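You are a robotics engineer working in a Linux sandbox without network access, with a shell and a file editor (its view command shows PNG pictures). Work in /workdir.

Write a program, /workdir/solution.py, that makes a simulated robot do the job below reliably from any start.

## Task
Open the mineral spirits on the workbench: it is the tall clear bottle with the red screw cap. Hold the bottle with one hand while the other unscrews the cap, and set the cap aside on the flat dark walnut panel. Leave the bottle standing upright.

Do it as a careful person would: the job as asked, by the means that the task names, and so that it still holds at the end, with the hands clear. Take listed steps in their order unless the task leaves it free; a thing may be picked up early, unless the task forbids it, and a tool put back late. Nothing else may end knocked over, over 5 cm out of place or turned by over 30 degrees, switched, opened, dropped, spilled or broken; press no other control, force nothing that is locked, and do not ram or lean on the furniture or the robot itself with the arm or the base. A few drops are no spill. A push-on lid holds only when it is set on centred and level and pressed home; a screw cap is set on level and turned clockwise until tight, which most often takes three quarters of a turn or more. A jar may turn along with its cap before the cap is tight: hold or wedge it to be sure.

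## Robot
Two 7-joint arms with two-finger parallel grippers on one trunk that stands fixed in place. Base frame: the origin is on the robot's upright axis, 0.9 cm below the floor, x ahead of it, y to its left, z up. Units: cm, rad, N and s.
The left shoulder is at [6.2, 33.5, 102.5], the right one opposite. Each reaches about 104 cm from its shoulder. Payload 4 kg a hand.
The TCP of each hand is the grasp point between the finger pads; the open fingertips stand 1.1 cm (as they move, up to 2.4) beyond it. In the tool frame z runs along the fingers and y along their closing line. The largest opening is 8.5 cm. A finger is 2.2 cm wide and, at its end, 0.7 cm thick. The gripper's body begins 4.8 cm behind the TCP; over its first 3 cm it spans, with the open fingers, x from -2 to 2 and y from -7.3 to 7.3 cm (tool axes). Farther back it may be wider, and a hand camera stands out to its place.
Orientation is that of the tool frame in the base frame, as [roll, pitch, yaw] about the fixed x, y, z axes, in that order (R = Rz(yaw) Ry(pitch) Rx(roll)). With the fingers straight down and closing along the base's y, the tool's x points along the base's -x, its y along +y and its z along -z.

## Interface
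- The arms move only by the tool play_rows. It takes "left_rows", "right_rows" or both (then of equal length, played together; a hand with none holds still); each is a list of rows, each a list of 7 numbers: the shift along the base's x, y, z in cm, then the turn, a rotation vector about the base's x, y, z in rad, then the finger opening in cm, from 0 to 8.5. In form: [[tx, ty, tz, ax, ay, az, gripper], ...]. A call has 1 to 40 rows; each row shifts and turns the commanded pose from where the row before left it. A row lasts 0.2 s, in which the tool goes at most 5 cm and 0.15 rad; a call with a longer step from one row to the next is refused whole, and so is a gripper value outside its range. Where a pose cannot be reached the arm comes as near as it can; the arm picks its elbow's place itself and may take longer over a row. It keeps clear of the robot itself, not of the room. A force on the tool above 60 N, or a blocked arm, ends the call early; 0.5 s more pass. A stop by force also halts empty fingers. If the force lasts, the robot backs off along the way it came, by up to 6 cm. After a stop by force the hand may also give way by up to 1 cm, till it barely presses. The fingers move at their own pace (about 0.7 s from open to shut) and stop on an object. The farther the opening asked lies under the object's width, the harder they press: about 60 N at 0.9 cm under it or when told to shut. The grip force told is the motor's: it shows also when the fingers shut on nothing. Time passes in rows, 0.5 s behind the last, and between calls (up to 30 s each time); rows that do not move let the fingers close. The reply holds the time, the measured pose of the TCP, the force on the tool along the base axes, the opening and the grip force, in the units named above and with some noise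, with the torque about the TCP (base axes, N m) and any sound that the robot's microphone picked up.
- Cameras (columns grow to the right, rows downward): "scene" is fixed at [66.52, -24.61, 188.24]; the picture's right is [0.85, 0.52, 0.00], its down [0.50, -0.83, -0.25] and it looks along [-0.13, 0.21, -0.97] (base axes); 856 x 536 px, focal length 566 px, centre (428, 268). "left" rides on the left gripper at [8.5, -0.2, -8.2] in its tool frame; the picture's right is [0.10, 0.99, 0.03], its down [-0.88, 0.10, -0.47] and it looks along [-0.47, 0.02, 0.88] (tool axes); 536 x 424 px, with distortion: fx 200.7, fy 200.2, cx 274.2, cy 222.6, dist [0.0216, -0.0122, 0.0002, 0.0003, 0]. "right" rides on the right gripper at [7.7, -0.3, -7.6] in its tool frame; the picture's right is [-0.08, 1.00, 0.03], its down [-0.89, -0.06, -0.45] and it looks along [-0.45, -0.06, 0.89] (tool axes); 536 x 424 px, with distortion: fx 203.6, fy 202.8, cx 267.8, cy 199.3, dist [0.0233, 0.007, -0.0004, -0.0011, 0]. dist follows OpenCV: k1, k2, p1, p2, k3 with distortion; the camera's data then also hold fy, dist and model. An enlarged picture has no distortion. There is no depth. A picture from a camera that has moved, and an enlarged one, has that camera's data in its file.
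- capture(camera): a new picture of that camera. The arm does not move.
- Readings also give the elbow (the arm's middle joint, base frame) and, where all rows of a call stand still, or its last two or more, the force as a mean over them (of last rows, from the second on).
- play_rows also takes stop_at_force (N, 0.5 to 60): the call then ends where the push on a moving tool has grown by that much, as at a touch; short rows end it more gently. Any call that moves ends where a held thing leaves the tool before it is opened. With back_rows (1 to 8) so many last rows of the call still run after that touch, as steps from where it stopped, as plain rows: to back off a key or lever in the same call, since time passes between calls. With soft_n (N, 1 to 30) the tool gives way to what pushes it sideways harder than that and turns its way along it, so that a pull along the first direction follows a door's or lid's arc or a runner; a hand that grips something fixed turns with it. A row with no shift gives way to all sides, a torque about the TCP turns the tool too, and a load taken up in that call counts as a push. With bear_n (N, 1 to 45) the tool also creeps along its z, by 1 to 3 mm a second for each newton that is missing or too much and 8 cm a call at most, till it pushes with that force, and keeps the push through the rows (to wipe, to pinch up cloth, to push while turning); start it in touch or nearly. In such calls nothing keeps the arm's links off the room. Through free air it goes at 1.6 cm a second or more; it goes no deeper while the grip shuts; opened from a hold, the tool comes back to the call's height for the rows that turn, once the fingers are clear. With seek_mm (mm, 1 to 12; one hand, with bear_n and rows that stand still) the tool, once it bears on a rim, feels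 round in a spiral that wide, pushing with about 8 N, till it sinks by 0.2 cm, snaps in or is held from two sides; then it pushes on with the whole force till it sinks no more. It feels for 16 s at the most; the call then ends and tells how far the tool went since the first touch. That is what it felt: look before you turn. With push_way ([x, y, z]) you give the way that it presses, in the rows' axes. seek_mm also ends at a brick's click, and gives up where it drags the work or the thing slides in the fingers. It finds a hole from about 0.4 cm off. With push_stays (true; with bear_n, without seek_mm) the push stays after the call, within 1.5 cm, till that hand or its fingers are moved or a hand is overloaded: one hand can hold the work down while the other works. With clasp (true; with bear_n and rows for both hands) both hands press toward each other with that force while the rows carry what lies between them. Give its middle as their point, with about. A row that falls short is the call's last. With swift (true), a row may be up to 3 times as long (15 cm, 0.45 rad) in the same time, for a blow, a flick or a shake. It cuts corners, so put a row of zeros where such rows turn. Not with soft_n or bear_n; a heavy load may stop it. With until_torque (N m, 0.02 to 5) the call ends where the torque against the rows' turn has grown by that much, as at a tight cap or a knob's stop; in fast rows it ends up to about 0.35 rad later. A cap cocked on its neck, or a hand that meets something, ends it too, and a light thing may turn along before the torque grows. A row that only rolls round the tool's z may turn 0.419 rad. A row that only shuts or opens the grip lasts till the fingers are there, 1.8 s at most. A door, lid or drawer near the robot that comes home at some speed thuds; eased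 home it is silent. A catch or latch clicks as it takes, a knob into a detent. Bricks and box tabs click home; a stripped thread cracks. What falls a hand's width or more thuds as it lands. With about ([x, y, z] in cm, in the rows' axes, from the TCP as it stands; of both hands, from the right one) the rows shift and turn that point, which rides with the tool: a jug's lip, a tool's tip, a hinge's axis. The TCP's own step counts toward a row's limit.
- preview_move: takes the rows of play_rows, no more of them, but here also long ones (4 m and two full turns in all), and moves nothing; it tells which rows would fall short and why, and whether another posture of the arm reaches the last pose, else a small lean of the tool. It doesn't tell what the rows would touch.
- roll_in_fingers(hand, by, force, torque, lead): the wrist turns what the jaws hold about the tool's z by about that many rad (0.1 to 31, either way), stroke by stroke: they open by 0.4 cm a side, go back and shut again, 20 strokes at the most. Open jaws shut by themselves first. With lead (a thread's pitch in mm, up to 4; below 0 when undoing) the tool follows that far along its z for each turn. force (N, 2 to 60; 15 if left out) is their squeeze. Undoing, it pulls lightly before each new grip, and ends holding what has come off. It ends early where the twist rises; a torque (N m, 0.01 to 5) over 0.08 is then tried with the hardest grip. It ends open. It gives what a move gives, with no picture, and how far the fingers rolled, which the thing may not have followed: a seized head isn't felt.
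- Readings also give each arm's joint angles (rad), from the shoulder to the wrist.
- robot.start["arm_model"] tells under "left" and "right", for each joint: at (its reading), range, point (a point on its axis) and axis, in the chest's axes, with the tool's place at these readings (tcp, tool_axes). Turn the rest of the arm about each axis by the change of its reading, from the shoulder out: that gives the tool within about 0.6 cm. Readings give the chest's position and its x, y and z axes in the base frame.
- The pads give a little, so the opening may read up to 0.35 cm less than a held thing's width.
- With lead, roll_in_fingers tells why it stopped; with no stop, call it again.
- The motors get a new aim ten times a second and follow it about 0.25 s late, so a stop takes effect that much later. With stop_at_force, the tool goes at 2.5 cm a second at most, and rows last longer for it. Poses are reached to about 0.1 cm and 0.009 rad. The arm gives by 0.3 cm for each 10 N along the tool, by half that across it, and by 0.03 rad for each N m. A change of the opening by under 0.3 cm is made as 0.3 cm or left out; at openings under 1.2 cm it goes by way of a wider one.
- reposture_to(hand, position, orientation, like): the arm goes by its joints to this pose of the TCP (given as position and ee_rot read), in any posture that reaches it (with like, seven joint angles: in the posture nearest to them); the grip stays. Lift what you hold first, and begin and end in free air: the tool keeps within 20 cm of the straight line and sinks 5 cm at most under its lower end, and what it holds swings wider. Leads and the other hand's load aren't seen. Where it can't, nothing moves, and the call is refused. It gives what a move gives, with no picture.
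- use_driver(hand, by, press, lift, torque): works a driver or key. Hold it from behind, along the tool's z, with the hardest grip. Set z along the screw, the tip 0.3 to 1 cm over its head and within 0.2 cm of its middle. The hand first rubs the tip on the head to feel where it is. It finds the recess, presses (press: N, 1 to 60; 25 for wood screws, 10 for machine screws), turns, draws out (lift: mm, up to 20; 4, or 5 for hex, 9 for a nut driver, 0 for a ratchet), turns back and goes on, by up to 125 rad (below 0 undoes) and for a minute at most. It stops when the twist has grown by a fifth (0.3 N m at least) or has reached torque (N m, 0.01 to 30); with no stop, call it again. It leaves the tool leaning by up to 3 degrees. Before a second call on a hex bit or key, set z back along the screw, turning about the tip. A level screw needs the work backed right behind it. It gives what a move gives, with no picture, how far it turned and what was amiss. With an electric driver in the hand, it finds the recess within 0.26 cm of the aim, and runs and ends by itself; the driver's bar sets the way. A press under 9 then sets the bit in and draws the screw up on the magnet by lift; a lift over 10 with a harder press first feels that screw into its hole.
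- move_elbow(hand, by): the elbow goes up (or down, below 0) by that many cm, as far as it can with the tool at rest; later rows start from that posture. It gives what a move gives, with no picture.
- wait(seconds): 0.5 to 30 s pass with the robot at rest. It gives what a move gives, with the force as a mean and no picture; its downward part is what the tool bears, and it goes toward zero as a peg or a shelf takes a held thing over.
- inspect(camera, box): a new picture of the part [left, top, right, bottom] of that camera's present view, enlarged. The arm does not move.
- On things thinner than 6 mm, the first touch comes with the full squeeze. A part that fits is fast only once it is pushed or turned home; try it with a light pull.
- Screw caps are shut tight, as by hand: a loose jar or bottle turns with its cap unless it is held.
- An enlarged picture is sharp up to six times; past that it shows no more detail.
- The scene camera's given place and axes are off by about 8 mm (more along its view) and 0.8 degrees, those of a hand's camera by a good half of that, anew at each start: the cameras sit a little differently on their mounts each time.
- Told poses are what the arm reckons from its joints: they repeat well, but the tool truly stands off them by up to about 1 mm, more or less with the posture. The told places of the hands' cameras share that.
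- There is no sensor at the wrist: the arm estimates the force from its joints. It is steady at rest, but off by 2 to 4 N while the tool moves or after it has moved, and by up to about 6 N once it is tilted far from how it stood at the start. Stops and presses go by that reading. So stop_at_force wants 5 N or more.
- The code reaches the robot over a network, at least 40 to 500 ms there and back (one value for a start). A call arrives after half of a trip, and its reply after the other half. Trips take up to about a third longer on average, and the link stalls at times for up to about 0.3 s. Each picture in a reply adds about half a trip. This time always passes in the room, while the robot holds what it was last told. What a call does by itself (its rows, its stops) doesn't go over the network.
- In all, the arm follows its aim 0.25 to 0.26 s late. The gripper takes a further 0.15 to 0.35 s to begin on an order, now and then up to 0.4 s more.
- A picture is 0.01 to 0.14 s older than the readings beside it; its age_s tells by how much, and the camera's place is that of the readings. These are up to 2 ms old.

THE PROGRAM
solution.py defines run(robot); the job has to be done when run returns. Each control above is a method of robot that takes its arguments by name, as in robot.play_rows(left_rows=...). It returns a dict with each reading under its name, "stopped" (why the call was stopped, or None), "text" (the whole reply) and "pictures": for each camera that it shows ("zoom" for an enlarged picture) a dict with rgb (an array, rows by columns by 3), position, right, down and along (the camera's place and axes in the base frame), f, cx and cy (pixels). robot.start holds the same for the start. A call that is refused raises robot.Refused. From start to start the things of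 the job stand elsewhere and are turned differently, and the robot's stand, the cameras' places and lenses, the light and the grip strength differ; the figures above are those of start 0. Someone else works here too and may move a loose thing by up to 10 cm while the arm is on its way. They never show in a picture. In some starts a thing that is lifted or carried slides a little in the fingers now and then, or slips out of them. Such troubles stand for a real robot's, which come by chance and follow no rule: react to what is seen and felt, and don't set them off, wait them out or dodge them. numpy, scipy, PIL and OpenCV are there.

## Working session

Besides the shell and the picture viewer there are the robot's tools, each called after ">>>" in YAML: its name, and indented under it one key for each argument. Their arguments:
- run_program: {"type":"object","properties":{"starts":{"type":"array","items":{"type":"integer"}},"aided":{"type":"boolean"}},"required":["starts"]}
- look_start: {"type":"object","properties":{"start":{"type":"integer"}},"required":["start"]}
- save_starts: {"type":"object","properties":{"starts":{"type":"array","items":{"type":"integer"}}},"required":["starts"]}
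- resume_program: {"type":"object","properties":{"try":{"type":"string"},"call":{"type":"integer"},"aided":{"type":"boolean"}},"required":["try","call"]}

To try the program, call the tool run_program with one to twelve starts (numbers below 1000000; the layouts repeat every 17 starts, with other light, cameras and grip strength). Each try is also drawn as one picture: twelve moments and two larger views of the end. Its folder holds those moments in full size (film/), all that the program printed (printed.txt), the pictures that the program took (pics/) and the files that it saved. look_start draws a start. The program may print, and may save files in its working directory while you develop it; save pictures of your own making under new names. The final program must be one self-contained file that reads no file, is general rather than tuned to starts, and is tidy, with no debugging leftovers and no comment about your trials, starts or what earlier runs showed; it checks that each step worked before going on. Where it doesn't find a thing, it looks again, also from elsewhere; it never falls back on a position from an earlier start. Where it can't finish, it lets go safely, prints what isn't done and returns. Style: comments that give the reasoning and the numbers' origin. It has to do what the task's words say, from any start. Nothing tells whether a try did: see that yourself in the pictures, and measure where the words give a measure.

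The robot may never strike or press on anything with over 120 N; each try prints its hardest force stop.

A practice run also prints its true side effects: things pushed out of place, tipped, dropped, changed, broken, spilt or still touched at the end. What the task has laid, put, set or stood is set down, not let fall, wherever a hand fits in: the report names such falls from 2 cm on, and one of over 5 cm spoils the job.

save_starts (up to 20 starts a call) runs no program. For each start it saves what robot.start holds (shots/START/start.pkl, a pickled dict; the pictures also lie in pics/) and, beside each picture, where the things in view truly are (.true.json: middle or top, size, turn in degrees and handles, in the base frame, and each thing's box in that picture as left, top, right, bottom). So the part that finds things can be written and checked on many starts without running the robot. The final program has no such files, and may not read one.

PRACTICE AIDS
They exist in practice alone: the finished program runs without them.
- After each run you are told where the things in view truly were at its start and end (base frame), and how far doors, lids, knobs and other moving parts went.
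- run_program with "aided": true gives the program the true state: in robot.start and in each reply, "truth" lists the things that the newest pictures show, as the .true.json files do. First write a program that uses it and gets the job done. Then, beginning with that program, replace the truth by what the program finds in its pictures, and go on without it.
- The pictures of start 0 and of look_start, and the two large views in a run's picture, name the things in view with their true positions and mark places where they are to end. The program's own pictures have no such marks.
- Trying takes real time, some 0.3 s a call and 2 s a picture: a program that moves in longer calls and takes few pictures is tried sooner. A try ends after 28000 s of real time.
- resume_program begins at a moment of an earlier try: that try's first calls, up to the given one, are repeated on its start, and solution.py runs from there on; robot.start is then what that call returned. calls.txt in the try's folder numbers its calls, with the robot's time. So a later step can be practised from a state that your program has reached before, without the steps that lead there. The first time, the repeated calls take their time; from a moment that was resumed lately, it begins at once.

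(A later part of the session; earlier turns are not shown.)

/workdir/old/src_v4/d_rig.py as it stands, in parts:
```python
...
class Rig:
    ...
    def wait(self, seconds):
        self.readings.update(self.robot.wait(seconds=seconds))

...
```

```bash
cd /workdir; cat > dev/sq4.py <<'EOF'
import re,glob,sys,os
for d in sorted(sum([glob.glob(f'/workdir/runs/{a}_*') for a in sys.argv[1:]],[])):
    if not os.path.exists(d+'/log.txt'): continue
    out=[];t0=0
    for l in open(d+'/log.txt'):
        if l.startswith('## held'): break
        t=re.match(r'\d+ ([\d.]+) (play|wait)',l);o=re.search(r'\|r .*? o([\d.]+/\d+)',l)
        if t and o and re.search(' right n[13] ',l): out.append(o[1]+f'({float(t[1])-t0:.1f})'+'!'*('STOP' in l)+'C'*('crack' in l))
        if t: t0=float(t[1])
    k=[i for i,x in enumerate(out) if '/0(' not in x]
    print(d.split('/')[-1],' '.join(out[max(k[0]-1,0):] if k else [])[:420])
EOF
python3 dev/sq4.py 040 041 042 044 045 046 051; grep -n -A14 "def squeeze_bottle" runs/042_start9/solution.py | cut -c1-140
```

```text
040_start112 7.24/0(1.3) 7.00/1(1.3) 6.36/0(2.4) 6.53/8(1.0)
040_start113 7.53/0(1.4) 7.29/4(1.3) 6.98/8(1.3)
040_start2 7.92/0(1.3) 7.62/4(1.3) 7.31/9(1.2)
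041_start0 7.25/0(1.3) 6.96/2(1.4) 6.70/6(1.2)
041_start1 7.92/0(1.5) 7.56/4(1.3) 7.24/10(1.4)
041_start3 7.53/0(1.4) 7.28/5(1.4) 7.07/10(1.3)
041_start4 7.25/0(1.3) 6.99/2(1.3) 6.28/28(1.1)
041_start5 7.92/0(1.3) 7.52/2(1.3) 7.28/4(1.2) 6.99/10(1.2)
041_start6 7.52/0(1.3) 7.24/1(1.4) 7.00/2(1.3) 6.72/6(1.5)
041_start7 7.51/0(1.3) 7.24/1(1.4) 6.44/25(1.4) 6.36/38(1.0) 6.24/0(2.1)
041_start8 7.19/0(1.7) 6.96/1(1.7) 6.76/4(1.9) 6.55/7(1.6)
042_start0 7.25/0(1.3) 6.92/1(1.6) 6.73/4(1.2) 6.44/12(1.2)
042_start10 7.24/0(1.5) 6.91/1(1.5) 6.59/8(1.5)
042_start12 7.92/0(1.5) 7.57/1(1.3) 7.29/4(1.2) 7.14/6(1.2)
042_start13 7.20/0(1.3) 6.96/2(1.2) 6.68/10(1.1)
042_start14 6.91/0(1.7) 6.55/8(1.5)
042_start4 7.20/0(1.3) 6.97/2(1.3) 6.65/8(1.2)
042_start6 7.24/0(1.4) 7.00/2(1.3) 6.33/22(1.5) 6.43/8(2.0)
042_start7 7.51/0(1.3) 7.24/1(1.4) 6.95/0(1.9)! 6.95/2(0.6)! 6.68/1(2.0)! 6.68/2(0.8) 6.44/9(2.6)! 6.44/8(0.8)
042_start8 7.19/0(1.7) 6.96/1(1.7) 6.73/4(1.6) 6.55/8(1.5)
042_start9 7.24/0(1.2) 6.96/1(1.3) 6.64/1(1.8)! 6.64/2(0.8) 6.36/1(1.9)!C 6.36/4(0.8) 5.84/49(2.2)
045_start1 7.92/0(1.4) 7.56/3(1.4)
045_start11 
045_start12 7.92/0(1.3) 7.57/1(1.3) 7.88/0(1.4) 7.45/1(1.1) 7.72/0(1.3) 7.37/2(1.2) 7.64/0(1.2) 7.22/6(1.2)
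045_start13 7.51/0(1.2) 7.20/1(1.2) 7.51/0(1.3) 7.12/0(0.9) 7.44/0(1.2) 6.96/2(1.0) 7.24/0(1.2) 6.80/5(1.2)
045_start14 6.91/0(1.6) 6.55/7(1.5)
045_start15 7.53/0(1.4) 7.10/1(1.6) 7.28/2(1.5)! 6.79/4(0.9)
045_start16 7.94/0(1.2) 7.55/3(1.3) 7.84/0(1.3) 7.39/4(1.0)
045_start3 7.53/0(1.4) 7.32/3(1.4) 7.60/0(1.4) 7.19/7(1.3)
045_start5 7.92/0(1.3) 7.56/2(1.3) 7.92/0(1.4) 7.24/4(1.2)
045_start9 7.24/0(1.3) 6.92/1(1.3) 7.24/0(1.2) 6.80/5(1.2)
046_start0 6.92/0(1.4) 6.70/3(1.3) 6.96/0(1.3) 6.55/5(1.2)
046_start1 7.92/0(1.4) 7.60/3(1.4)
046_start11 7.93/0(1.3) 7.57/3(1.3) 7.88/0(1.3) 7.44/5(1.0)
046_start14 7.24/0(1.5) 6.91/1(1.5) 7.24/0(1.4) 6.80/4(1.2)
046_start2 8.23/0(1.3) 7.75/2(1.2) 8.09/0(1.3) 7.65/4(1.4)
046_start5 7.12/0(1.8)!C 7.12/1(1.6) 7.45/0(1.4) 6.95/2(1.2) 7.24/0(1.3) 6.84/5(1.2)
051_start5 4.05/0(1.4) 3.88/11(1.4) 8.51/0(1.9) 7.92/0(1.1) 7.64/0(1.3) 7.32/0(1.3) 6.92/0(1.3) 6.63/0(1.3) 6.33/0(1.3) 6.04/0(1.5) 5.72/0(1.3) 5.32/0(1.3) 5.28/21(1.3) 8.51/0(1.4) 7.92/0(1.2) 7.64/0(1.3) 7.32/0(1.3) 6.92/0(1.4) 6.69/3(1.4) 6.33/5(1.1) 8.51/0(1.5) 7.92/0(1.1) 7.64/1(1.3) 7.28/6(1.2) 8.51/0(1.5) 7.92/0(1.2) 7.64/1(1.4) 7.32/5(1.2) 8.51/0(1.2) 7.88/0(1.1) 7.60/1(1.4) 7.28/5(1.3) 8.51/0(1.2) 7.92/0(1.2) 7.64/0(1.3
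781:    def squeeze_bottle(self, force):
782-        """Closes the holding hand step by step, till it presses with at least this force."""
783-        rig = self.rig
784-        while rig.squeeze(HOLDER) < force:
785-            if rig.asked[HOLDER] < 5.0:
786-                raise NotThere("the fingers did not meet the bottle")
787-            rig.fingers(HOLDER, rig.asked[HOLDER] - FINGER_STEP)
788-            rig.wait(1.0)       # the force takes a moment to settle
789-
790-    def bottle_wall(self):
791-        """The label between the holding fingers, unrolled, without the bands that run all round."""
792-        place, rot = self.rig.pose(HOLDER)
793-        radius = self.rig.opening(HOLDER) / 2
794-        angle, height = np.meshgrid(np.arange(-3, 3, 0.1) / radius, np.arange(-3.5, 3, 0.1))
795-        wall = place + np.dstack([height, radius * np.sin(angle), -radius * np.cos(angle)]) @ rot.T
```

```bash
cd /workdir; for r in 047 048 049 050 052 054; do echo "== $r"; cat runs/${r}_*/solution.py | cut -c1-200 | head -14; cut -c1-260 runs/${r}_*/printed.txt | head -8; done
```

```text
== 047
def run(robot):
    print(robot.start["text"][-300:])
[1.59, 5.07, 1.09]
right_torque: [0.15, -0.22, -0.3]
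right_opening: 6.8
right_finger_force: 4.9
right_joint angles: [0.866, 0.88, 0.253, 1.672, -0.201, -0.895, -0.082]
right_elbow: [27.5, -8.6, 129.2]
chest position: [0.0, 0.02, 102.47]
chest axes: [[1.0, 0.0, 0.0], [0.0, 1.0, 0.0], [0.0, 0.0, 1.0]]
== 048
def run(robot):
    print(robot.start["text"][-300:])
95, 2.7, -0.12]
right_torque: [0.14, -0.24, -0.08]
right_opening: 7.52
right_finger_force: 0.1
right_joint angles: [0.869, 0.881, 0.255, 1.672, -0.204, -0.901, -0.082]
right_elbow: [27.5, -8.5, 129.1]
chest position: [0.0, 0.02, 102.47]
chest axes: [[1.0, 0.0, 0.0], [0.0, 1.0, 0.0], [0.0, 0.0, 1.0]]
== 049
def run(robot):
    print(robot.start["text"][-300:])
.8, 3.28, 2.33]
right_torque: [0.13, -0.12, -0.06]
right_opening: 7.12
right_finger_force: 0.3
right_joint angles: [0.867, 0.885, 0.257, 1.672, -0.204, -0.906, -0.082]
right_elbow: [27.5, -8.4, 129.0]
chest position: [0.0, 0.02, 102.47]
chest axes: [[1.0, 0.0, 0.0], [0.0, 1.0, 0.0], [0.0, 0.0, 1.0]]
== 050
import numpy as np
def run(robot):
    c=robot.capture(camera='right');print([k for k in c if k!='pictures'])
    c=robot.preview_move(right_rows=[[0,0,0,0,0,0,8.5]]);print([k for k in c])
    def s(x):
        t=[t for t in x['truth'] if t['name']=='mineral spirits'][0]
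        return f"{x['clock']:.1f} {x['right_opening']:.2f}/{x['right_finger_force']:.1f}"+(' STOP' if x['stopped'] else '')+f" {t['centre'][:2]} {t['size'][:2]} {t['yaw']}"
    for o in (8.18,7.86,8.18,7.70,7.38,7.06,6.74):
        r=robot.play_rows(right_rows=[[0,0,.02,0,0,0,o]])
        print(o,' | '.join(s(x) for x in [r]+[robot.wait(seconds=.5) for _ in range(2)]))
['stopped', 'text', 'taken', 'truth']
['stopped', 'text', 'every row is in reach', 'truth', 'pictures']
8.18 54.3 8.25/0.1 [70.5, 15.5] [7.8, 7.8] 59.0 | 55.5 8.25/0.0 [70.5, 15.5] [7.8, 7.8] 59.0 | 56.6 8.25/0.0 [70.5, 15.5] [7.8, 7.8] 59.0
7.86 58.0 7.92/0.1 [70.6, 15.5] [7.8, 7.8] 58.0 | 59.1 7.92/0.8 [70.6, 15.5] [7.8, 7.8] 58.0 | 60.3 7.92/0.4 [70.6, 15.5] [7.8, 7.8] 58.0
8.18 61.6 8.25/0.0 [70.6, 15.5] [7.8, 7.8] 58.0 | 62.8 8.25/0.0 [70.6, 15.5] [7.8, 7.8] 58.0 | 64.0 8.25/0.1 [70.6, 15.5] [7.8, 7.8] 58.0
7.7 65.2 7.71/0.4 [70.6, 15.4] [7.8, 7.8] 57.0 | 66.4 7.71/0.1 [70.6, 15.4] [7.8, 7.8] 57.0 | 67.5 7.71/0.3 [70.6, 15.4] [7.8, 7.8] 57.0
7.38 69.0 7.12/0.0 [70.8, 15.5] [7.8, 7.8] 57.0 | 70.2 7.45/0.3 [70.8, 15.5] [7.8, 7.8] 57.0 | 71.3 7.45/0.7 [70.8, 15.5] [7.8, 7.8] 57.0
7.06 72.5 7.12/4.0 [70.9, 15.5] [7.8, 7.8] 57.0 | 73.7 7.12/4.3 [70.9, 15.5] [7.8, 7.8] 57.0 | 74.9 7.12/4.5 [70.9, 15.5] [7.8, 7.8] 57.0
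== 052
import numpy as np
def run(robot):
    def go(*os):
        robot.play_rows(left_rows=[[0,0,0,0,0,0,o] for o in os]);return robot.wait(seconds=1)['left_opening']
    for d in (.05,.08,.1,.12,.14,.16,.2,.25,.3,.35):
        out=[]
        for base in (7.6,7.33,7.1):
            go(8.5);a=go(base);b=go(base-d);c=go(base-2*d);e=go(base-3*d);out.append(f"{a-base:+.2f} {b-base:+.2f} {c-base:+.2f} {e-base:+.2f}")
        print('close',d,' | '.join(out))
    for d in (.05,.1,.14,.16,.2,.25):
        out=[]
        for base in (7.6,7.33,7.1):
            go(8.5);a=go(base);b=go(base+d);go(8.5);go(base+.35);c=go(base,base,base+d);out.append(f"{a-base:+.2f} {b-base:+.2f} / {c-base:+.2f}")
        print('open',d,' | '.join(out))
close 0.05 +0.04 +0.04 +0.04 +0.04 | -0.01 -0.01 -0.01 -0.01 | +0.02 +0.02 +0.02 +0.02
close 0.08 +0.04 +0.04 +0.04 -0.28 | -0.01 -0.01 -0.01 -0.29 | +0.02 +0.02 +0.02 -0.26
close 0.1 +0.04 +0.04 -0.28 -0.28 | -0.01 -0.01 -0.01 -0.29 | +0.02 +0.02 -0.26 -0.26
close 0.12 +0.04 +0.04 -0.28 -0.28 | -0.01 -0.01 -0.29 -0.29 | +0.02 +0.02 -0.26 -0.26
close 0.14 +0.04 +0.04 -0.28 -0.28 | -0.01 -0.01 -0.29 -0.29 | +0.02 +0.02 -0.26 -0.26
close 0.16 +0.04 +0.04 -0.28 -0.28 | -0.01 -0.01 -0.29 -0.29 | +0.02 +0.02 -0.26 -0.26
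close 0.2 +0.04 -0.28 -0.28 -0.56 | -0.01 -0.01 -0.41 -0.41 | +0.02 -0.26 -0.26 -0.58
close 0.25 +0.04 -0.28 -0.56 -0.56 | -0.01 -0.33 -0.33 -0.73 | +0.02 -0.30 -0.58 -0.58
== 054
import numpy as np,collections
def run(robot):
    rng=np.random.default_rng(2);D=collections.defaultdict(list)
    for k in range(40):
        robot.play_rows(left_rows=[[0,0,0,0,0,0,8.5]]);o=8.5;robot.wait(seconds=1)
        for j in range(8):
            o-=.32;n=int(rng.integers(1,5))
            r=robot.play_rows(left_rows=[[0,0,.02*(-1)**(i+j),0,0,0,o] for i in range(n)]);w=robot.wait(seconds=1)
            D[n].append(round(r['left_opening']-w['left_opening'],1))
    for n in sorted(D): print(n,sorted(collections.Counter(D[n]).items()))
1 [(0.0, 73)]
2 [(0.0, 79)]
3 [(0.0, 86)]
4 [(0.0, 82)]
```

```bash
cd /workdir; cat > dev/p_sq5.py <<'EOF'
import numpy as np
def run(robot):
    rng=np.random.default_rng(3);S={'t':robot.wait(seconds=.5)['clock']}
    def go(o):
        r=robot.play_rows(right_rows=[[0,0,0,0,0,0,o]]);dt=r['clock']-S['t'];S['t']=r['clock']
        if o>8.4: return
        w=robot.wait(seconds=.7);S['t']=w['clock']
        bad=bool(r['stopped']) or abs(r['right_opening']-w['right_opening'])>.1 or 'crack' in r['text']+w['text'] or r['right_opening']<o-.1
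        return f"{o:.2f}:{w['right_opening']:.2f}/{w['right_finger_force']:.1f}"+(f"!({r['right_opening']:.2f}/{r['right_finger_force']:.0f})" if bad else '')+(f"[{dt:.1f}]" if dt>2 else '')
    for k in range(6):
        out=[]
        for d in DS:
            go(8.5);out.append(go(W-d+rng.uniform(-.03,.03)))
        print('free',' '.join(out))
    for k in range(5):
        go(8.5);print('touch',go(W-.08),go(W-.40))
EOF
cat dev/p_sq5.py > solution.py; echo "W=7.12;DS=[.1,.2,.25,.3,.35,.4]" >> solution.py
```

```text
(no output)
```

>>> resume_program:
  try: "060_start7"
  call: 31
  aided: true

```text
start 7: the program ran to its end; ended at 225 s after 134 calls; force stops 0; side effects: white spirit is still touched; picture: runs/061_start7/film.png
truly, at the start (base frame, cm): mineral spirits middle [88.6, 0.0, 97.4], turned -5.0 degrees; walnut back panel middle [77.2, -30.5, 86.6], turned 34.0 degrees; vice screw bar middle [57.0, 23.7, 90.1], turned to -0.0 degrees (shut 0.0, open 200.0); vice jaw middle [64.3, 23.5, 92.4], slid to -0.0 (shut 0.0, open 7.7)
truly, at the end (base frame, cm): mineral spirits middle [88.9, 0.1, 97.4], turned -2.0 degrees; walnut back panel middle [77.2, -30.5, 86.6], turned 34.0 degrees; lid middle [88.9, 0.1, 108.4], turned 33.0 degrees; glue bottle middle [105.1, -0.3, 94.1], turned -61.0 degrees; water spray bottle middle [101.4, 13.7, 96.5], turned -114.0 degrees; water spray bottle trigger middle [102.6, 16.4, 103.0], turned to -0.0 degrees (shut 0.0, open 20.0); left workbench drawer middle [81.2, -4.9, 73.9], slid to 0.0 (shut 0.0, open 37.1); brush cup middle [85.6, 25.5, 90.2], turned -40.0 degrees; dowel tin middle [107.5, -16.7, 88.1], turned -33.0 degrees; dowel pin middle [101.5, -22.2, 86.1],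 turned 86.0 degrees; dowel pin middle [96.1, -25.0, 86.1], turned 71.0 degrees; adjustable wrench middle [115.5, 2.0, 86.1], turned -81.0 degrees; vice jaw middle [64.3, 23.5, 92.4], slid to -0.0 (shut 0.0, open 7.7); dowel pin middle [94.5, -31.7, 86.1], turned 145.0 degrees; dowel pin middle [97.9, -35.7, 86.1], turned 126.0 degrees; vice screw bar middle [57.0, 23.7, 90.1], turned to -0.0 degrees (shut 0.0, open 200.0)
truly, parts that move: vice screw bar turns from 0 (shut) to 200 (open) degrees: -0 at the start, -0 to -0 on the way, -0 at the end; vice jaw slides from 0 (shut) to 77 (open) mm: -0 at the start, -0 to -0 on the way, -0 at the end; left workbench drawer slides from 0 (shut) to 371 (open) mm: 0 at the start, 0 to 0 on the way, 0 at the end; water spray bottle trigger turns from 0 (shut) to 20 (open) degrees: -0 at the start, -0 to -0 on the way, -0 at the end
free 7.00:7.04/2.0 6.90:6.89/5.0 6.89:6.89/5.2 6.82:6.92/4.6 6.75:6.80/6.8 6.72:6.77/7.9
free 7.02:7.04/0.7 6.90:6.89/4.3 6.88:6.95/1.6!(7.24/0) 6.80:6.80/5.3 6.76:6.83/3.2 6.72:6.83/3.8
free 7.02:7.00/0.1 6.93:6.95/0.4 6.88:6.95/0.3 6.85:6.89/2.0 6.76:6.77/5.2 6.73:6.80/3.7
free 7.03:7.00/0.1 6.91:6.92/0.8 6.84:6.89/2.0 6.85:6.89/1.8 6.76:6.77/5.0 6.71:6.80/4.1
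free 7.04:7.12/0.1 6.93:6.92/1.2 6.87:6.95/1.0 6.84:6.89/2.8 6.74:6.80/4.0 6.73:6.77/5.3
free 7.01:7.04/0.1 6.90:6.95/1.1 6.88:6.95/0.7 6.85:6.89/1.9 6.75:6.80/3.3 6.73:6.83/1.9!(6.80/0)[2.2]
touch 7.04:7.04/0.1 6.72:6.77/2.3
touch 7.04:7.04/0.0 6.72:6.80/2.4
touch 7.04:7.04/0.1 6.72:6.80/3.0
touch 7.04:7.04/0.1 6.72:6.80/2.6
touch 7.04:7.04/0.0 6.72:6.80/2.7
```

```bash
cd /workdir; ls runs/060_start7/pics | grep right | head -8; cat runs/060_start7/pics/$(ls runs/060_start7/pics | grep 'right.json' | sed -n 4p) | tr -d ' \n' | cut -c1-600; sed -n 1,200p runs/060_start7/calls.txt | awk 'NR>=4 && NR<=12' 
```

```text
000_right.json
000_right.png
008_right.json
008_right.png
012_right.json
012_right.png
074_right.json
074_right.png
{"position":[83.3,-5.94,106.23],"right":[0.6413,-0.7673,0.0046],"down":[-0.3183,-0.2714,-0.9082],"along":[0.6982,0.581,-0.4184],"f":201.3,"cx":265.0,"cy":212.2,"fy":201.0,"dist":[0.0443,0.0003,0.0012,0.0002,0],"model":"radial","age_s":0.052}
4 16.9 s reposture_to
5 17.1 s capture
6 17.2 s capture
7 17.4 s capture
8 21.5 s play_rows
9 21.7 s capture
10 21.9 s capture
11 22.1 s capture
12 24.9 s play_rows
```

View /workdir/runs/060_start7/pics/074_right.png

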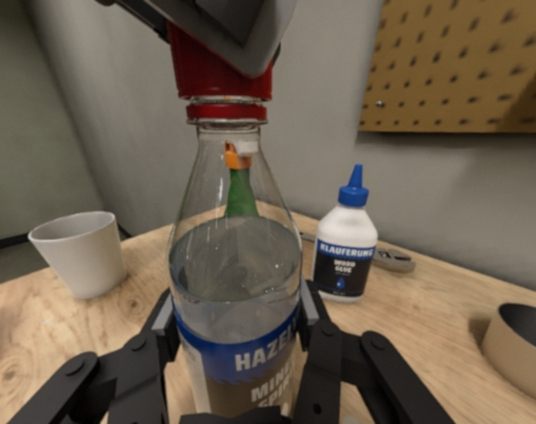

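```bash
cd /workdir; cat > dev/p_sq6.py <<'EOF'
import numpy as np
def run(robot):
    def dark():
        c=robot.capture(camera='right');g=np.asarray(c['pictures']['right']['rgb'])[...,0].astype(float)
        d=np.clip((170-g)/110,0,1)
        return d[355:400,10:120].sum()/45+d[355:400,370:470].sum()/45
    cal=[]
    for o in (8.2,7.8,7.4,7.05):
        robot.play_rows(right_rows=[[0,0,0,0,0,0,o]]);w=robot.wait(seconds=.7);cal.append((dark(),w['right_opening']))
    p=np.polyfit(*np.array(cal).T,1);print(np.round(cal,2).tolist())
    sg=1
    for a,b in TR:
        robot.play_rows(right_rows=[[0,0,0,0,0,0,8.5]])
        if a<8.5: robot.play_rows(right_rows=[[0,0,0,0,0,0,a]])
        w=robot.wait(seconds=.7);sg=-sg
        r=robot.play_rows(right_rows=[[0,0,0,0,0,0,b]],left_rows=[[0,0,.5*sg,0,0,0,8.5]])
        s=[np.polyval(p,dark()) for _ in range(7)];e=robot.wait(seconds=.7)
        print(f"{w['right_opening']:.2f}/{w['right_finger_force']:.1f} -> {b} [{r['clock']-w['clock']:.1f}] {r['right_opening']:.2f}/{r['right_finger_force']:.0f} |",' '.join(f'{x:.2f}' for x in s),f"| {e['right_opening']:.2f}/{e['right_finger_force']:.1f}")
EOF
cat dev/p_sq6.py > solution.py; echo "TR=[(7.06,6.80)]*4+[(7.06,6.74)]*4+[(8.5,6.74)]*4+[(6.9,6.58)]*3" >> solution.py
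```

```text
(no output)
```

>>> resume_program:
  try: "060_start7"
  call: 31

```text
start 7: the program ran to its end; ended at 176 s after 188 calls; force stops 0; side effects: white spirit is still touched; picture: runs/062_start7/film.png
truly, at the start (base frame, cm): mineral spirits middle [88.6, 0.0, 97.4], turned -5.0 degrees; walnut back panel middle [77.2, -30.5, 86.6], turned 34.0 degrees; vice screw bar middle [57.0, 23.7, 90.1], turned to -0.0 degrees (shut 0.0, open 200.0); vice jaw middle [64.3, 23.5, 92.4], slid to -0.0 (shut 0.0, open 7.7)
truly, at the end (base frame, cm): mineral spirits middle [89.0, 0.1, 97.4], turned -1.0 degrees; walnut back panel middle [77.2, -30.5, 86.6], turned 34.0 degrees; lid middle [89.0, 0.1, 108.4], turned 34.0 degrees; glue bottle middle [105.1, -0.3, 94.1], turned -61.0 degrees; water spray bottle middle [101.4, 13.7, 96.5], turned -114.0 degrees; water spray bottle trigger middle [102.6, 16.4, 103.0], turned to -0.0 degrees (shut 0.0, open 20.0); brush cup middle [85.6, 25.5, 90.2], turned -40.0 degrees; dowel tin middle [107.5, -16.7, 88.1], turned -33.0 degrees; dowel pin middle [101.5, -22.2, 86.1], turned 86.0 degrees; dowel pin middle [96.1, -25.0, 86.1], turned 71.0 degrees; adjustable wrench middle [115.5, 2.0, 86.1], turned -81.0 degrees; vice jaw middle [64.3, 23.5, 92.4], slid to -0.0 (shut 0.0, open 7.7); dowel pin middle [94.5, -31.7, 86.1], turned 145.0 degrees; dowel pin middle [97.9, -35.7, 86.1], turned 126.0 degrees; vice screw bar middle [57.0, 23.7, 90.1], turned to -0.0 degrees (shut 0.0, open 200.0); stubby screwdriver middle [115.2, -22.3, 116.9], turned -134.0 degrees
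truly, parts that move: vice screw bar turns from 0 (shut) to 200 (open) degrees: -0 at the start, -0 to -0 on the way, -0 at the end; vice jaw slides from 0 (shut) to 77 (open) mm: -0 at the start, -0 to -0 on the way, -0 at the end; water spray bottle trigger turns from 0 (shut) to 20 (open) degrees: -0 at the start, -0 to -0 on the way, -0 at the end
[[133.37, 8.25], [131.98, 7.84], [130.55, 7.45], [125.23, 7.04]]
7.16/0.9 -> 6.8 [1.4] 6.83/6 | 6.18 6.41 6.28 6.58 6.46 6.25 6.95 | 6.83/6.4
7.12/0.1 -> 6.8 [1.3] 6.92/4 | 6.75 6.92 6.45 6.78 6.69 6.91 6.51 | 6.92/4.8
7.12/0.1 -> 6.8 [1.4] 6.83/6 | 6.96 6.63 6.93 6.78 6.84 6.08 6.34 | 6.83/5.2
7.12/0.1 -> 6.8 [1.4] 6.80/6 | 6.58 6.51 6.70 6.47 6.41 6.37 6.48 | 6.83/6.4
7.12/0.1 -> 6.74 [1.3] 6.80/6 | 6.48 6.61 6.28 6.50 6.33 6.45 6.40 | 6.80/6.5
7.12/0.1 -> 6.74 [1.5] 6.80/6 | 6.30 6.51 6.40 6.62 6.53 6.57 6.21 | 6.80/6.0
7.12/0.1 -> 6.74 [1.3] 6.77/6 | 6.31 6.28 6.32 6.30 6.44 5.80 6.24 | 6.77/6.3
7.12/0.2 -> 6.74 [1.3] 6.83/4 | 6.56 6.66 6.17 6.31 6.51 6.88 6.59 | 6.83/5.2
8.52/0.1 -> 6.74 [1.3] 6.83/4 | 6.33 6.50 6.15 5.92 6.46 6.66 6.34 | 6.83/4.8
8.52/0.0 -> 6.74 [1.4] 6.80/4 | 6.42 6.47 6.86 6.40 5.76 6.64 6.46 | 6.80/4.5
8.52/0.0 -> 6.74 [1.3] 6.80/5 | 6.24 6.44 6.48 6.32 6.19 7.01 6.19 | 6.80/5.0
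8.48/0.1 -> 6.74 [1.4] 6.80/5 | 5.94 6.53 6.72 6.83 6.31 6.23 6.85 | 6.80/5.3
6.92/1.9 -> 6.58 [1.3] 6.15/27 | 5.19 5.18 6.11 6.12 6.29 6.49 6.43 | 6.68/2.1
6.92/0.0 -> 6.58 [1.5] 6.92/0 | 6.84 6.41 6.20 6.05 6.29 6.18 6.38 | 6.68/2.1
6.92/0.0 -> 6.58 [1.4] 6.53/5 | 5.62 5.65 5.94 5.59 6.02 6.05 5.93 | 6.53/5.1
```

```bash
cd /workdir; cat > dev/p_sq7.py <<'EOF'
import numpy as np
def run(robot):
    rng=np.random.default_rng(3);S={'t':robot.wait(seconds=.5)['clock']};f=open('sq.txt','w')
    def go(*os):
        r=robot.play_rows(right_rows=[[0,0,0,0,0,0,o] for o in os]);dt=r['clock']-S['t'];S['t']=r['clock'];o=os[0]
        if o>8.4:
            c=[t for t in r['truth'] if t['name']=='mineral spirits'][0]['centre'];d=np.array(c)-r['right_position']
            if np.hypot(*d[:2])>.25: S['t']=robot.play_rows(right_rows=[[d[0],d[1],0,0,0,0,8.5]])['clock']
            return
        w=robot.wait(seconds=.7);S['t']=w['clock']
        bad=bool(r['stopped']) or r['right_opening']<w['right_opening']-.1 or 'crack' in r['text']+w['text'] or r['right_opening']<o-.12 or r['right_finger_force']>18 or dt>1.9
        s=f"{o:.2f}:{w['right_opening']:.2f}/{w['right_finger_force']:.1f}"+(f"!({r['right_opening']:.2f}/{r['right_finger_force']:.0f},{dt:.1f})" if bad else '')
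        f.write(s+'\n');f.flush()
        return w['right_opening'],w['right_finger_force'],bad,s
    W=8.0
    while True:
        go(8.5)
        if go(W)[1]>1.0: break
        W-=.15
    for force,n in PLAN:
        res=[];FF=[];E=[]
        for k in range(n):
            go(8.5);a=W+rng.uniform(-.05,.05);o,F,bad,s=go(*ROWS(a));FF.append(F);E.append(o-a)
            if bad: res.append(f"#{k} {s}")
            W-=np.clip((force-F)/60,-.05,.05)
        print(force,'W %.2f'%W,'F',np.round(np.percentile(FF,[10,50,100]),1),'short',np.round(np.percentile(E,[0,50,100]),2),' '.join(res))
EOF
cat dev/p_sq7.py > solution.py; echo "PLAN=[(4,25),(6,25),(8,25),(10,20),(12,10)];ROWS=lambda a:[a]" >> solution.py
```

```text
(no output)
```

>>> resume_program:
  try: "060_start9"
  call: 31
  aided: true

```text
start 9: the program ran to its end; ended at 505 s after 353 calls; force stops 0; side effects: white spirit broken; white spirit is still touched; picture: runs/063_start9/film.png
truly, at the start (base frame, cm): mineral spirits middle [64.1, 6.0, 92.8], turned -62.0 degrees; walnut back panel middle [71.3, -17.9, 82.4], turned 79.0 degrees; lid middle [64.1, 6.0, 103.4], turned -8.0 degrees; vice screw bar middle [55.6, 21.7, 85.9], turned to 0.0 degrees (shut 0.0, open 200.0); vice jaw middle [62.5, 20.9, 88.1], slid to 0.0 (shut 0.0, open 7.4)
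truly, at the end (base frame, cm): mineral spirits middle [66.5, 7.4, 92.8], turned -76.0 degrees; walnut back panel middle [71.3, -17.9, 82.4], turned 79.0 degrees; lid middle [66.5, 7.4, 103.4], turned -22.0 degrees; vice jaw middle [62.5, 20.9, 88.1], slid to 0.0 (shut 0.0, open 7.4); vice screw bar middle [55.6, 21.7, 85.9], turned to 0.0 degrees (shut 0.0, open 200.0); brush cup middle [81.9, 18.4, 86.3], turned -31.0 degrees; left workbench drawer middle [76.4, -7.7, 70.3], slid to 0.0 (shut 0.0, open 35.7); water spray bottle trigger middle [97.1, 17.8, 98.3], turned to -0.0 degrees (shut 0.0, open 20.0); water spray bottle middle [98.4, 15.2, 92.0], turned -63.0 degrees; dowel tin middle [93.2, -13.3, 83.8], turned -46.0 degrees; glue bottle middle [104.1, -1.9, 90.0], turned -146.0 degrees; dowel pin middle [90.3, -23.3, 82.0], turned 16.0 degrees
truly, parts that move: vice screw bar turns from 0 (shut) to 200 (open) degrees: 0 at the start, 0 to 0 on the way, 0 at the end; vice jaw slides from 0 (shut) to 74 (open) mm: 0 at the start, 0 to 0 on the way, 0 at the end; left workbench drawer slides from 0 (shut) to 357 (open) mm: 0 at the start, 0 to 0 on the way, 0 at the end; water spray bottle trigger turns from 0 (shut) to 20 (open) degrees: -0 at the start, -0 to -0 on the way, -0 at the end
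4 W 6.57 F [0.9 2.8 7.7] short [-0.06  0.06  0.1 ] #0 6.76:6.80/2.1!(6.76/0,2.0) #16 6.65:6.72/2.0!(6.68/0,1.8)
6 W 6.34 F [2.  4.8 8.6] short [-0.08  0.05  0.12] #6 6.47:6.56/2.4!(6.52/1,2.1) #16 6.40:6.52/2.5!(6.48/0,1.8)
8 W 5.95 F [ 4.3  6.6 11. ] short [-0.06  0.09  0.15] #1 6.29:6.36/4.6!(6.04/42,1.2) #5 6.23:6.36/2.9!(6.16/26,1.2) #7 6.14:6.12/9.6!(6.32/5,2.1) #9 6.10:6.16/5.6!(6.28/2,1.9)
10 W 5.57 F [ 5.6  8.4 39.9] short [-0.35  0.09  0.21] #1 5.87:5.96/4.9!(5.56/46,1.4) #3 5.79:5.44/39.9!(5.96/0,2.2) #10 5.68:5.72/9.4!(5.88/0,2.0) #15 5.59:5.80/14.8!(5.40/48,1.4) #18 5.58:5.64/11.1!(5.56/23,1.2)
12 W 5.40 F [ 8.9 10.2 15.1] short [0.05 0.09 0.17] #0 5.57:5.64/10.5!(5.76/0,2.4) #1 5.55:5.64/12.9!(5.56/25,1.2) #4 5.48:5.60/9.4!(5.56/20,1.1) #6 5.47:5.56/10.0!(5.68/0,2.3) #7 5.46:5.56/8.9!(5.72/2,2.2) #9 5.39:5.56/10.0!(5.60/14,2.3)
```

>>> resume_program:
  try: "060_start7"
  call: 31
  aided: true

```text
start 7: the program ran to its end; ended at 518 s after 348 calls; force stops 0; side effects: white spirit broken; white spirit is still touched; picture: runs/064_start7/film.png
truly, at the start (base frame, cm): mineral spirits middle [88.6, 0.0, 97.4], turned -5.0 degrees; walnut back panel middle [77.2, -30.5, 86.6], turned 34.0 degrees; vice screw bar middle [57.0, 23.7, 90.1], turned to -0.0 degrees (shut 0.0, open 200.0); vice jaw middle [64.3, 23.5, 92.4], slid to -0.0 (shut 0.0, open 7.7)
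truly, at the end (base frame, cm): mineral spirits middle [90.4, 1.4, 97.4], turned 0.0 degrees; walnut back panel middle [77.2, -30.5, 86.6], turned 34.0 degrees; lid middle [90.4, 1.4, 108.4], turned 35.0 degrees; glue bottle middle [105.1, -0.3, 94.1], turned -61.0 degrees; water spray bottle middle [101.4, 13.7, 96.5], turned -114.0 degrees; water spray bottle trigger middle [102.6, 16.4, 103.0], turned to -0.0 degrees (shut 0.0, open 20.0); brush cup middle [85.6, 25.5, 90.2], turned -40.0 degrees; dowel tin middle [107.5, -16.7, 88.1], turned -33.0 degrees; adjustable wrench middle [115.5, 2.0, 86.1], turned -81.0 degrees; dowel pin middle [101.5, -22.2, 86.1], turned 86.0 degrees; dowel pin middle [96.1, -25.0, 86.1], turned 71.0 degrees; vice jaw middle [64.3, 23.5, 92.4], slid to -0.0 (shut 0.0, open 7.7); dowel pin middle [94.5, -31.7, 86.1], turned 145.0 degrees; dowel pin middle [97.9, -35.7, 86.1], turned 126.0 degrees; vice screw bar middle [57.0, 23.7, 90.1], turned to -0.0 degrees (shut 0.0, open 200.0); stubby screwdriver middle [115.2, -22.3, 116.9], turned -134.0 degrees
truly, parts that move: vice screw bar turns from 0 (shut) to 200 (open) degrees: -0 at the start, -0 to -0 on the way, -0 at the end; vice jaw slides from 0 (shut) to 77 (open) mm: -0 at the start, -0 to -0 on the way, -0 at the end; water spray bottle trigger turns from 0 (shut) to 20 (open) degrees: -0 at the start, -0 to -0 on the way, -0 at the end
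4 W 6.73 F [1.7 3.3 5.3] short [-0.08  0.06  0.09] #4 6.87:6.92/1.8!(6.89/0,2.2) #22 6.75:6.83/1.8!(6.80/0,1.9)
6 W 6.21 F [3.1 5.2 9.9] short [-0.06  0.09  0.14] #2 6.66:6.77/1.4!(6.77/0,2.1) #9 6.47:6.60/2.5!(6.44/22,1.2) #19 6.30:6.44/9.9!(6.09/37,1.2) #22 6.30:6.39/3.4!(6.39/3,2.1) #24 6.24:6.32/3.8!(7.21/0,2.1)
8 W 5.79 F [ 4.8  6.9 11.2] short [0.04 0.1  0.18] #3 6.08:6.21/9.3!(6.09/24,1.3) #9 5.98:6.04/7.8!(6.21/0,2.3) #15 5.89:6.00/6.8!(5.85/27,1.6) #17 5.85:5.97/9.1!(5.56/33,1.8)
10 W 5.44 F [ 4.9  8.4 13.9] short [0.09 0.16 0.97] #1 5.70:5.85/10.7!(5.85/10,1.9) #6 5.67:5.92/0.1!(5.71/19,1.5) #8 5.64:5.76/8.6!(5.36/33,1.7) #11 5.49:5.68/11.8!(5.68/12,2.2) #13 5.55:5.64/10.6!(5.59/25,1.5) #14 5.49:5.64/13.9!(5.56/21,1.4) #17 5.51:6.48/0.1!(6.53/0,2.8) #18 5.47:5.56/10.0!(5.36/41,1.4)
12 W 5.38 F [ 8.5 11.8 14. ] short [0.15 0.19 0.22] #2 5.31:5.53/12.3!(5.53/12,2.0) #6 5.34:5.53/12.0!(5.53/12,2.1) #8 5.30:5.47/14.0!(5.47/14,2.2) #9 5.30:5.47/14.0!(5.41/18,1.4)
```

```bash
cd /workdir; cat > dev/p_sq8.py <<'EOF'
import numpy as np
def run(robot):
    rng=np.random.default_rng(3);S={'t':robot.wait(seconds=.5)['clock']};f=open('sq.txt','w')
    def go(o):
        r=robot.play_rows(right_rows=[[0,0,0,0,0,0,o]]);dt=r['clock']-S['t'];S['t']=r['clock']
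        if o>8.4:
            c=[t for t in r['truth'] if t['name']=='mineral spirits'][0]['centre'];d=np.array(c)-r['right_position']
            if np.hypot(*d[:2])>.25: S['t']=robot.play_rows(right_rows=[[d[0],d[1],0,0,0,0,8.5]])['clock']
            return
        w=robot.wait(seconds=.7);S['t']=w['clock']
        bad=bool(r['stopped']) or r['right_opening']<w['right_opening']-.1 or 'crack' in r['text']+w['text'] or r['right_opening']<o-.2 or r['right_finger_force']>18 or dt>1.9
        s=f"{o:.2f}:{w['right_opening']:.2f}/{w['right_finger_force']:.1f}"+(f"!({r['right_opening']:.2f}/{r['right_finger_force']:.0f},{dt:.1f})" if bad else '')
        return w['right_opening'],w['right_finger_force'],bad,s
    W=W0
    for step,force,n in PLAN:
        res=[];FF=[];E=[];left=0
        for k in range(n):
            go(8.5);o,F,_,s=go(min(W+rng.uniform(0,.3),8.15));out=[s];a=9;anybad=False
            while F<force and a>5:
                b=o;a=min(o-step,a-.04);o,F,bad,s=go(a);out.append(s);left+=o>b-.1
                if F>.5: E.append(o-a);anybad|=bad
                else: W=o
            FF.append(F);f.write(' '.join(out)+'\n');f.flush()
            if anybad: res.append(f"#{k} "+' '.join(out[-3:]))
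        print(step,force,'W %.2f'%W,'F',np.round(np.percentile(FF,[10,50,100]),1),'short',np.round(np.percentile(E,[0,50,90,100]),2),'left out',left,' '.join(res)[:500])
EOF
cat dev/p_sq8.py > solution.py; echo "W0=7.2;PLAN=[(.235,3.5,30),(.235,6,25)]" >> solution.py
```

```text
(no output)
```

>>> resume_program:
  try: "060_start7"
  call: 31
  aided: true

```text
start 7: the program ran to its end; ended at 589 s after 418 calls; force stops 0; side effects: white spirit is still touched; picture: runs/065_start7/film.png
truly, at the start (base frame, cm): mineral spirits middle [88.6, 0.0, 97.4], turned -5.0 degrees; walnut back panel middle [77.2, -30.5, 86.6], turned 34.0 degrees; vice screw bar middle [57.0, 23.7, 90.1], turned to -0.0 degrees (shut 0.0, open 200.0); vice jaw middle [64.3, 23.5, 92.4], slid to -0.0 (shut 0.0, open 7.7)
truly, at the end (base frame, cm): mineral spirits middle [89.2, 0.3, 97.4], turned -1.0 degrees; walnut back panel middle [77.2, -30.5, 86.6], turned 34.0 degrees; lid middle [89.3, 0.3, 108.4], turned 34.0 degrees; glue bottle middle [105.1, -0.3, 94.1], turned -61.0 degrees; water spray bottle middle [101.4, 13.7, 96.5], turned -114.0 degrees; water spray bottle trigger middle [102.6, 16.4, 103.0], turned to -0.0 degrees (shut 0.0, open 20.0); brush cup middle [85.6, 25.5, 90.2], turned -40.0 degrees; dowel tin middle [107.5, -16.7, 88.1], turned -33.0 degrees; dowel pin middle [101.5, -22.2, 86.1], turned 86.0 degrees; dowel pin middle [96.1, -25.0, 86.1], turned 71.0 degrees; adjustable wrench middle [115.5, 2.0, 86.1], turned -81.0 degrees; vice jaw middle [64.3, 23.5, 92.4], slid to -0.0 (shut 0.0, open 7.7); dowel pin middle [94.5, -31.7, 86.1], turned 145.0 degrees; dowel pin middle [97.9, -35.7, 86.1], turned 126.0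 degrees; vice screw bar middle [57.0, 23.7, 90.1], turned to -0.0 degrees (shut 0.0, open 200.0); stubby screwdriver middle [115.2, -22.3, 116.9], turned -134.0 degrees
truly, parts that move: vice screw bar turns from 0 (shut) to 200 (open) degrees: -0 at the start, -0 to -0 on the way, -0 at the end; vice jaw slides from 0 (shut) to 77 (open) mm: -0 at the start, -0 to -0 on the way, -0 at the end; water spray bottle trigger turns from 0 (shut) to 20 (open) degrees: -0 at the start, -0 to -0 on the way, -0 at the end
0.235 3.5 W 7.00 F [4.5 5.4 7.4] short [-0.05  0.03  0.08  0.08] left out 0 
0.235 6 W 7.04 F [6.7 7.9 9.5] short [-0.05  0.05  0.12  0.15] left out 1
```

```bash
cd /workdir; awk 'NR<=4 || NR>=52 || NR==30 || NR==31' runs/065_start7/sq.txt | cut -c1-150; python3 - <<'EOF'
import re
for l in open('/workdir/runs/065_start7/sq.txt'):
    o=[float(x) for x in re.findall(r':([\d.]+)/',l)]
    if any(b>a-.1 for a,b in zip(o,o[1:])): print('LEFT',l[:150])
EOF
cat dev/p_sq8.py > solution.py; echo "W0=7.1;PLAN=[(.235,3.5,25),(.235,6,25),(.235,8,15)]" >> solution.py
```

```text
7.23:7.24/0.1 7.00:7.00/3.2 6.76:6.83/7.4
7.27:7.33/0.0 7.09:7.04/1.6 6.80:6.89/5.5
7.44:7.45/0.1 7.21:7.16/0.4 6.92:6.92/4.1
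7.33:7.33/0.0 7.09:7.04/1.2 6.80:6.89/5.4
7.21:7.21/0.1 6.97:6.92/1.4 6.68:6.77/5.4
7.11:7.12/0.1 6.88:6.89/2.4 6.65:6.72/6.8
7.04:7.04/0.0 6.80:6.83/3.9 6.59:6.68/7.9
7.21:7.24/0.1 7.00:6.95/1.5 6.71:6.77/5.1 6.53:6.65/9.5
7.09:7.12/0.1 6.88:6.89/2.6 6.65:6.72/7.1
7.26:7.33/0.1 7.09:7.04/0.1 6.80:6.80/4.0 6.56:6.68/8.2
LEFT 7.23:7.21/0.0 6.97:6.95/1.5 6.71:6.77/5.3 6.53:6.68/9.2
```

>>> resume_program:
  try: "060_start9"
  call: 31
  aided: true

```text
start 9: the program ran to its end; ended at 660 s after 490 calls; force stops 0; side effects: white spirit is still touched; picture: runs/066_start9/film.png
truly, at the start (base frame, cm): mineral spirits middle [64.1, 6.0, 92.8], turned -62.0 degrees; walnut back panel middle [71.3, -17.9, 82.4], turned 79.0 degrees; lid middle [64.1, 6.0, 103.4], turned -8.0 degrees; vice screw bar middle [55.6, 21.7, 85.9], turned to 0.0 degrees (shut 0.0, open 200.0); vice jaw middle [62.5, 20.9, 88.1], slid to 0.0 (shut 0.0, open 7.4)
truly, at the end (base frame, cm): mineral spirits middle [65.7, 6.9, 92.8], turned -76.0 degrees; walnut back panel middle [71.3, -17.9, 82.4], turned 79.0 degrees; lid middle [65.7, 6.9, 103.4], turned -22.0 degrees; vice jaw middle [62.5, 20.9, 88.1], slid to 0.0 (shut 0.0, open 7.4); vice screw bar middle [55.6, 21.7, 85.9], turned to 0.0 degrees (shut 0.0, open 200.0); brush cup middle [81.9, 18.4, 86.3], turned -31.0 degrees; water spray bottle trigger middle [97.1, 17.8, 98.3], turned to -0.0 degrees (shut 0.0, open 20.0); water spray bottle middle [98.4, 15.2, 92.0], turned -63.0 degrees; dowel tin middle [93.2, -13.3, 83.8], turned -46.0 degrees; glue bottle middle [104.1, -1.9, 90.0], turned -146.0 degrees; dowel pin middle [90.3, -23.3, 82.0], turned 16.0 degrees
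truly, parts that move: vice screw bar turns from 0 (shut) to 200 (open) degrees: 0 at the start, 0 to 0 on the way, 0 at the end; vice jaw slides from 0 (shut) to 74 (open) mm: 0 at the start, 0 to 0 on the way, 0 at the end; water spray bottle trigger turns from 0 (shut) to 20 (open) degrees: -0 at the start, -0 to -0 on the way, -0 at the end
0.235 3.5 W 6.92 F [4.5 7.3 9.5] short [-0.08  0.02  0.08  0.08] left out 0 #6 7.00:6.92/0.6 6.68:6.76/2.2!(6.72/0,1.8) 6.52:6.60/8.6
0.235 6 W 6.72 F [ 6.9  8.9 11.5] short [-0.04  0.04  0.12  0.12] left out 0 #2 6.76:6.72/1.4 6.48:6.60/5.9!(6.72/13,1.5) 6.36:6.48/11.3
0.235 8 W 6.64 F [ 8.   9.9 13.3] short [-0.04  0.04  0.12  0.16] left out 1
```

```bash
cd /workdir; cat dev/p_sq8.py > solution.py; echo "W0=7.1;PLAN=[(.215,3.5,35),(.215,6,30),(.215,8,10)]" >> solution.py
```

```text
(no output)
```

>>> resume_program:
  try: "060_start9"
  call: 31
  aided: true

```text
start 9: the program ran to its end; ended at 800 s after 614 calls; force stops 0; side effects: white spirit broken; white spirit is still touched; picture: runs/067_start9/film.png
truly, at the start (base frame, cm): mineral spirits middle [64.1, 6.0, 92.8], turned -62.0 degrees; walnut back panel middle [71.3, -17.9, 82.4], turned 79.0 degrees; lid middle [64.1, 6.0, 103.4], turned -8.0 degrees; vice screw bar middle [55.6, 21.7, 85.9], turned to 0.0 degrees (shut 0.0, open 200.0); vice jaw middle [62.5, 20.9, 88.1], slid to 0.0 (shut 0.0, open 7.4)
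truly, at the end (base frame, cm): mineral spirits middle [65.7, 7.0, 92.8], turned -76.0 degrees; walnut back panel middle [71.3, -17.9, 82.4], turned 79.0 degrees; lid middle [65.7, 7.0, 103.4], turned -22.0 degrees; vice jaw middle [62.5, 20.9, 88.1], slid to 0.0 (shut 0.0, open 7.4); vice screw bar middle [55.6, 21.7, 85.9], turned to 0.0 degrees (shut 0.0, open 200.0); brush cup middle [81.9, 18.4, 86.3], turned -31.0 degrees; water spray bottle trigger middle [97.1, 17.8, 98.3], turned to -0.0 degrees (shut 0.0, open 20.0); water spray bottle middle [98.4, 15.2, 92.0], turned -63.0 degrees; dowel tin middle [93.2, -13.3, 83.8], turned -46.0 degrees; glue bottle middle [104.1, -1.9, 90.0], turned -146.0 degrees; dowel pin middle [90.3, -23.3, 82.0], turned 16.0 degrees
truly, parts that move: vice screw bar turns from 0 (shut) to 200 (open) degrees: 0 at the start, 0 to 0 on the way, 0 at the end; vice jaw slides from 0 (shut) to 74 (open) mm: 0 at the start, 0 to 0 on the way, 0 at the end; water spray bottle trigger turns from 0 (shut) to 20 (open) degrees: -0 at the start, -0 to -0 on the way, -0 at the end
0.215 3.5 W 7.04 F [4.6 6.7 8.8] short [-0.11  0.01  0.05  0.05] left out 17 
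0.215 6 W 6.64 F [ 6.1  7.9 11.7] short [-0.11  0.02  0.06  0.09] left out 10 #3 6.83:6.80/4.1 6.58:6.68/2.2!(6.64/0,1.7) 6.46:6.52/8.5
0.215 8 W 6.40 F [ 9.9 10.4 11.6] short [-0.07  0.04  0.09  0.09] left out 3 #4 6.15:6.44/0.4!(7.16/1,1.6) 6.11:6.20/5.2!(7.08/0,1.6) 5.99:6.08/11.0
```

```bash
cd /workdir; cat dev/p_sq8.py > solution.py; echo "W0=7.7;PLAN=[(.215,3.5,25),(.215,6,20),(.235,6,15)]" >> solution.py
```

```text
(no output)
```

>>> resume_program:
  try: "060_start5"
  call: 31
  aided: true

```text
start 5: the program ran to its end; ended at 780 s after 561 calls; force stops 0; side effects: white spirit broken; white spirit is still touched; picture: runs/068_start5/film.png
truly, at the start (base frame, cm): mineral spirits middle [70.4, 15.5, 103.0], turned 59.0 degrees; walnut back panel middle [83.0, -21.3, 91.5], turned 165.0 degrees; vice screw bar middle [51.1, 28.5, 95.3], turned to -0.0 degrees (shut 0.0, open 200.0); vice jaw middle [58.7, 29.2, 97.7], slid to -0.0 (shut 0.0, open 8.2); lid middle [70.4, 15.5, 114.8], turned 132.0 degrees
truly, at the end (base frame, cm): mineral spirits middle [71.3, 18.1, 103.0], turned 65.0 degrees; walnut back panel middle [83.0, -21.3, 91.5], turned 165.0 degrees; lid middle [71.3, 18.1, 114.8], turned 138.0 degrees; vice jaw middle [58.7, 29.2, 97.7], slid to -0.0 (shut 0.0, open 8.2); vice screw bar middle [51.1, 28.5, 95.3], turned to -0.0 degrees (shut 0.0, open 200.0); brush cup middle [88.6, 38.8, 95.3], turned 63.0 degrees; left workbench drawer middle [80.2, 1.4, 78.1], slid to 0.0 (shut 0.0, open 39.4); glue bottle middle [101.8, 22.6, 99.9], turned -100.0 degrees; water spray bottle trigger middle [100.8, 32.9, 109.0], turned to -0.0 degrees (shut 0.0, open 20.0); water spray bottle middle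 [103.7, 32.0, 102.1], turned -18.0 degrees; dowel tin middle [102.8, -9.0, 93.1], turned 61.0 degrees
truly, parts that move: vice screw bar turns from 0 (shut) to 200 (open) degrees: -0 at the start, -0 to -0 on the way, -0 at the end; vice jaw slides from 0 (shut) to 82 (open) mm: -0 at the start, -0 to -0 on the way, -0 at the end; left workbench drawer slides from 0 (shut) to 394 (open) mm: 0 at the start, 0 to 0 on the way, 0 at the end; water spray bottle trigger turns from 0 (shut) to 20 (open) degrees: -0 at the start, -0 to -0 on the way, -0 at the end
0.215 3.5 W 6.73 F [4.3 5.5 9.6] short [-0.19 -0.04  0.    0.08] left out 15 #1 7.55:7.52/1.0 7.30:7.35/3.1!(7.68/0,1.1) 7.13:6.99/9.6 #6 7.30:7.32/0.0!(6.73/36,1.2) 7.11:7.09/3.4 6.88:6.95/3.6!(6.95/5,1.6) #11 7.30:7.24/0.4 7.03:7.05/2.3!(7.05/2,1.3) 6.83:6.80/5.4 #17 7.24:7.24/0.2 7.03:6.95/1.0 6.74:6.55/7.2!(6.52/7,1.4) #21 6.88:6.84/2.1 6.62:6.59/0.8!(6.92/2,1.8) 6.38:6.37/4.9!(6.37/5,2.1)
0.215 6 W 7.05 F [ 6.3  7.5 10.9] short [-0.19 -0.04  0.01  0.1 ] left out 6 #1 6.67:6.59/1.7 6.38:6.37/4.8 6.16:6.23/8.1!(6.95/2,1.7) #12 6.95:6.99/0.1 6.78:6.73/0.6 6.52:6.33/7.0!(6.29/6,1.1)
0.235 6 W 6.73 F [ 6.9  8.2 10.8] short [-0.06 -0.    0.03  0.07] left out 0
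```

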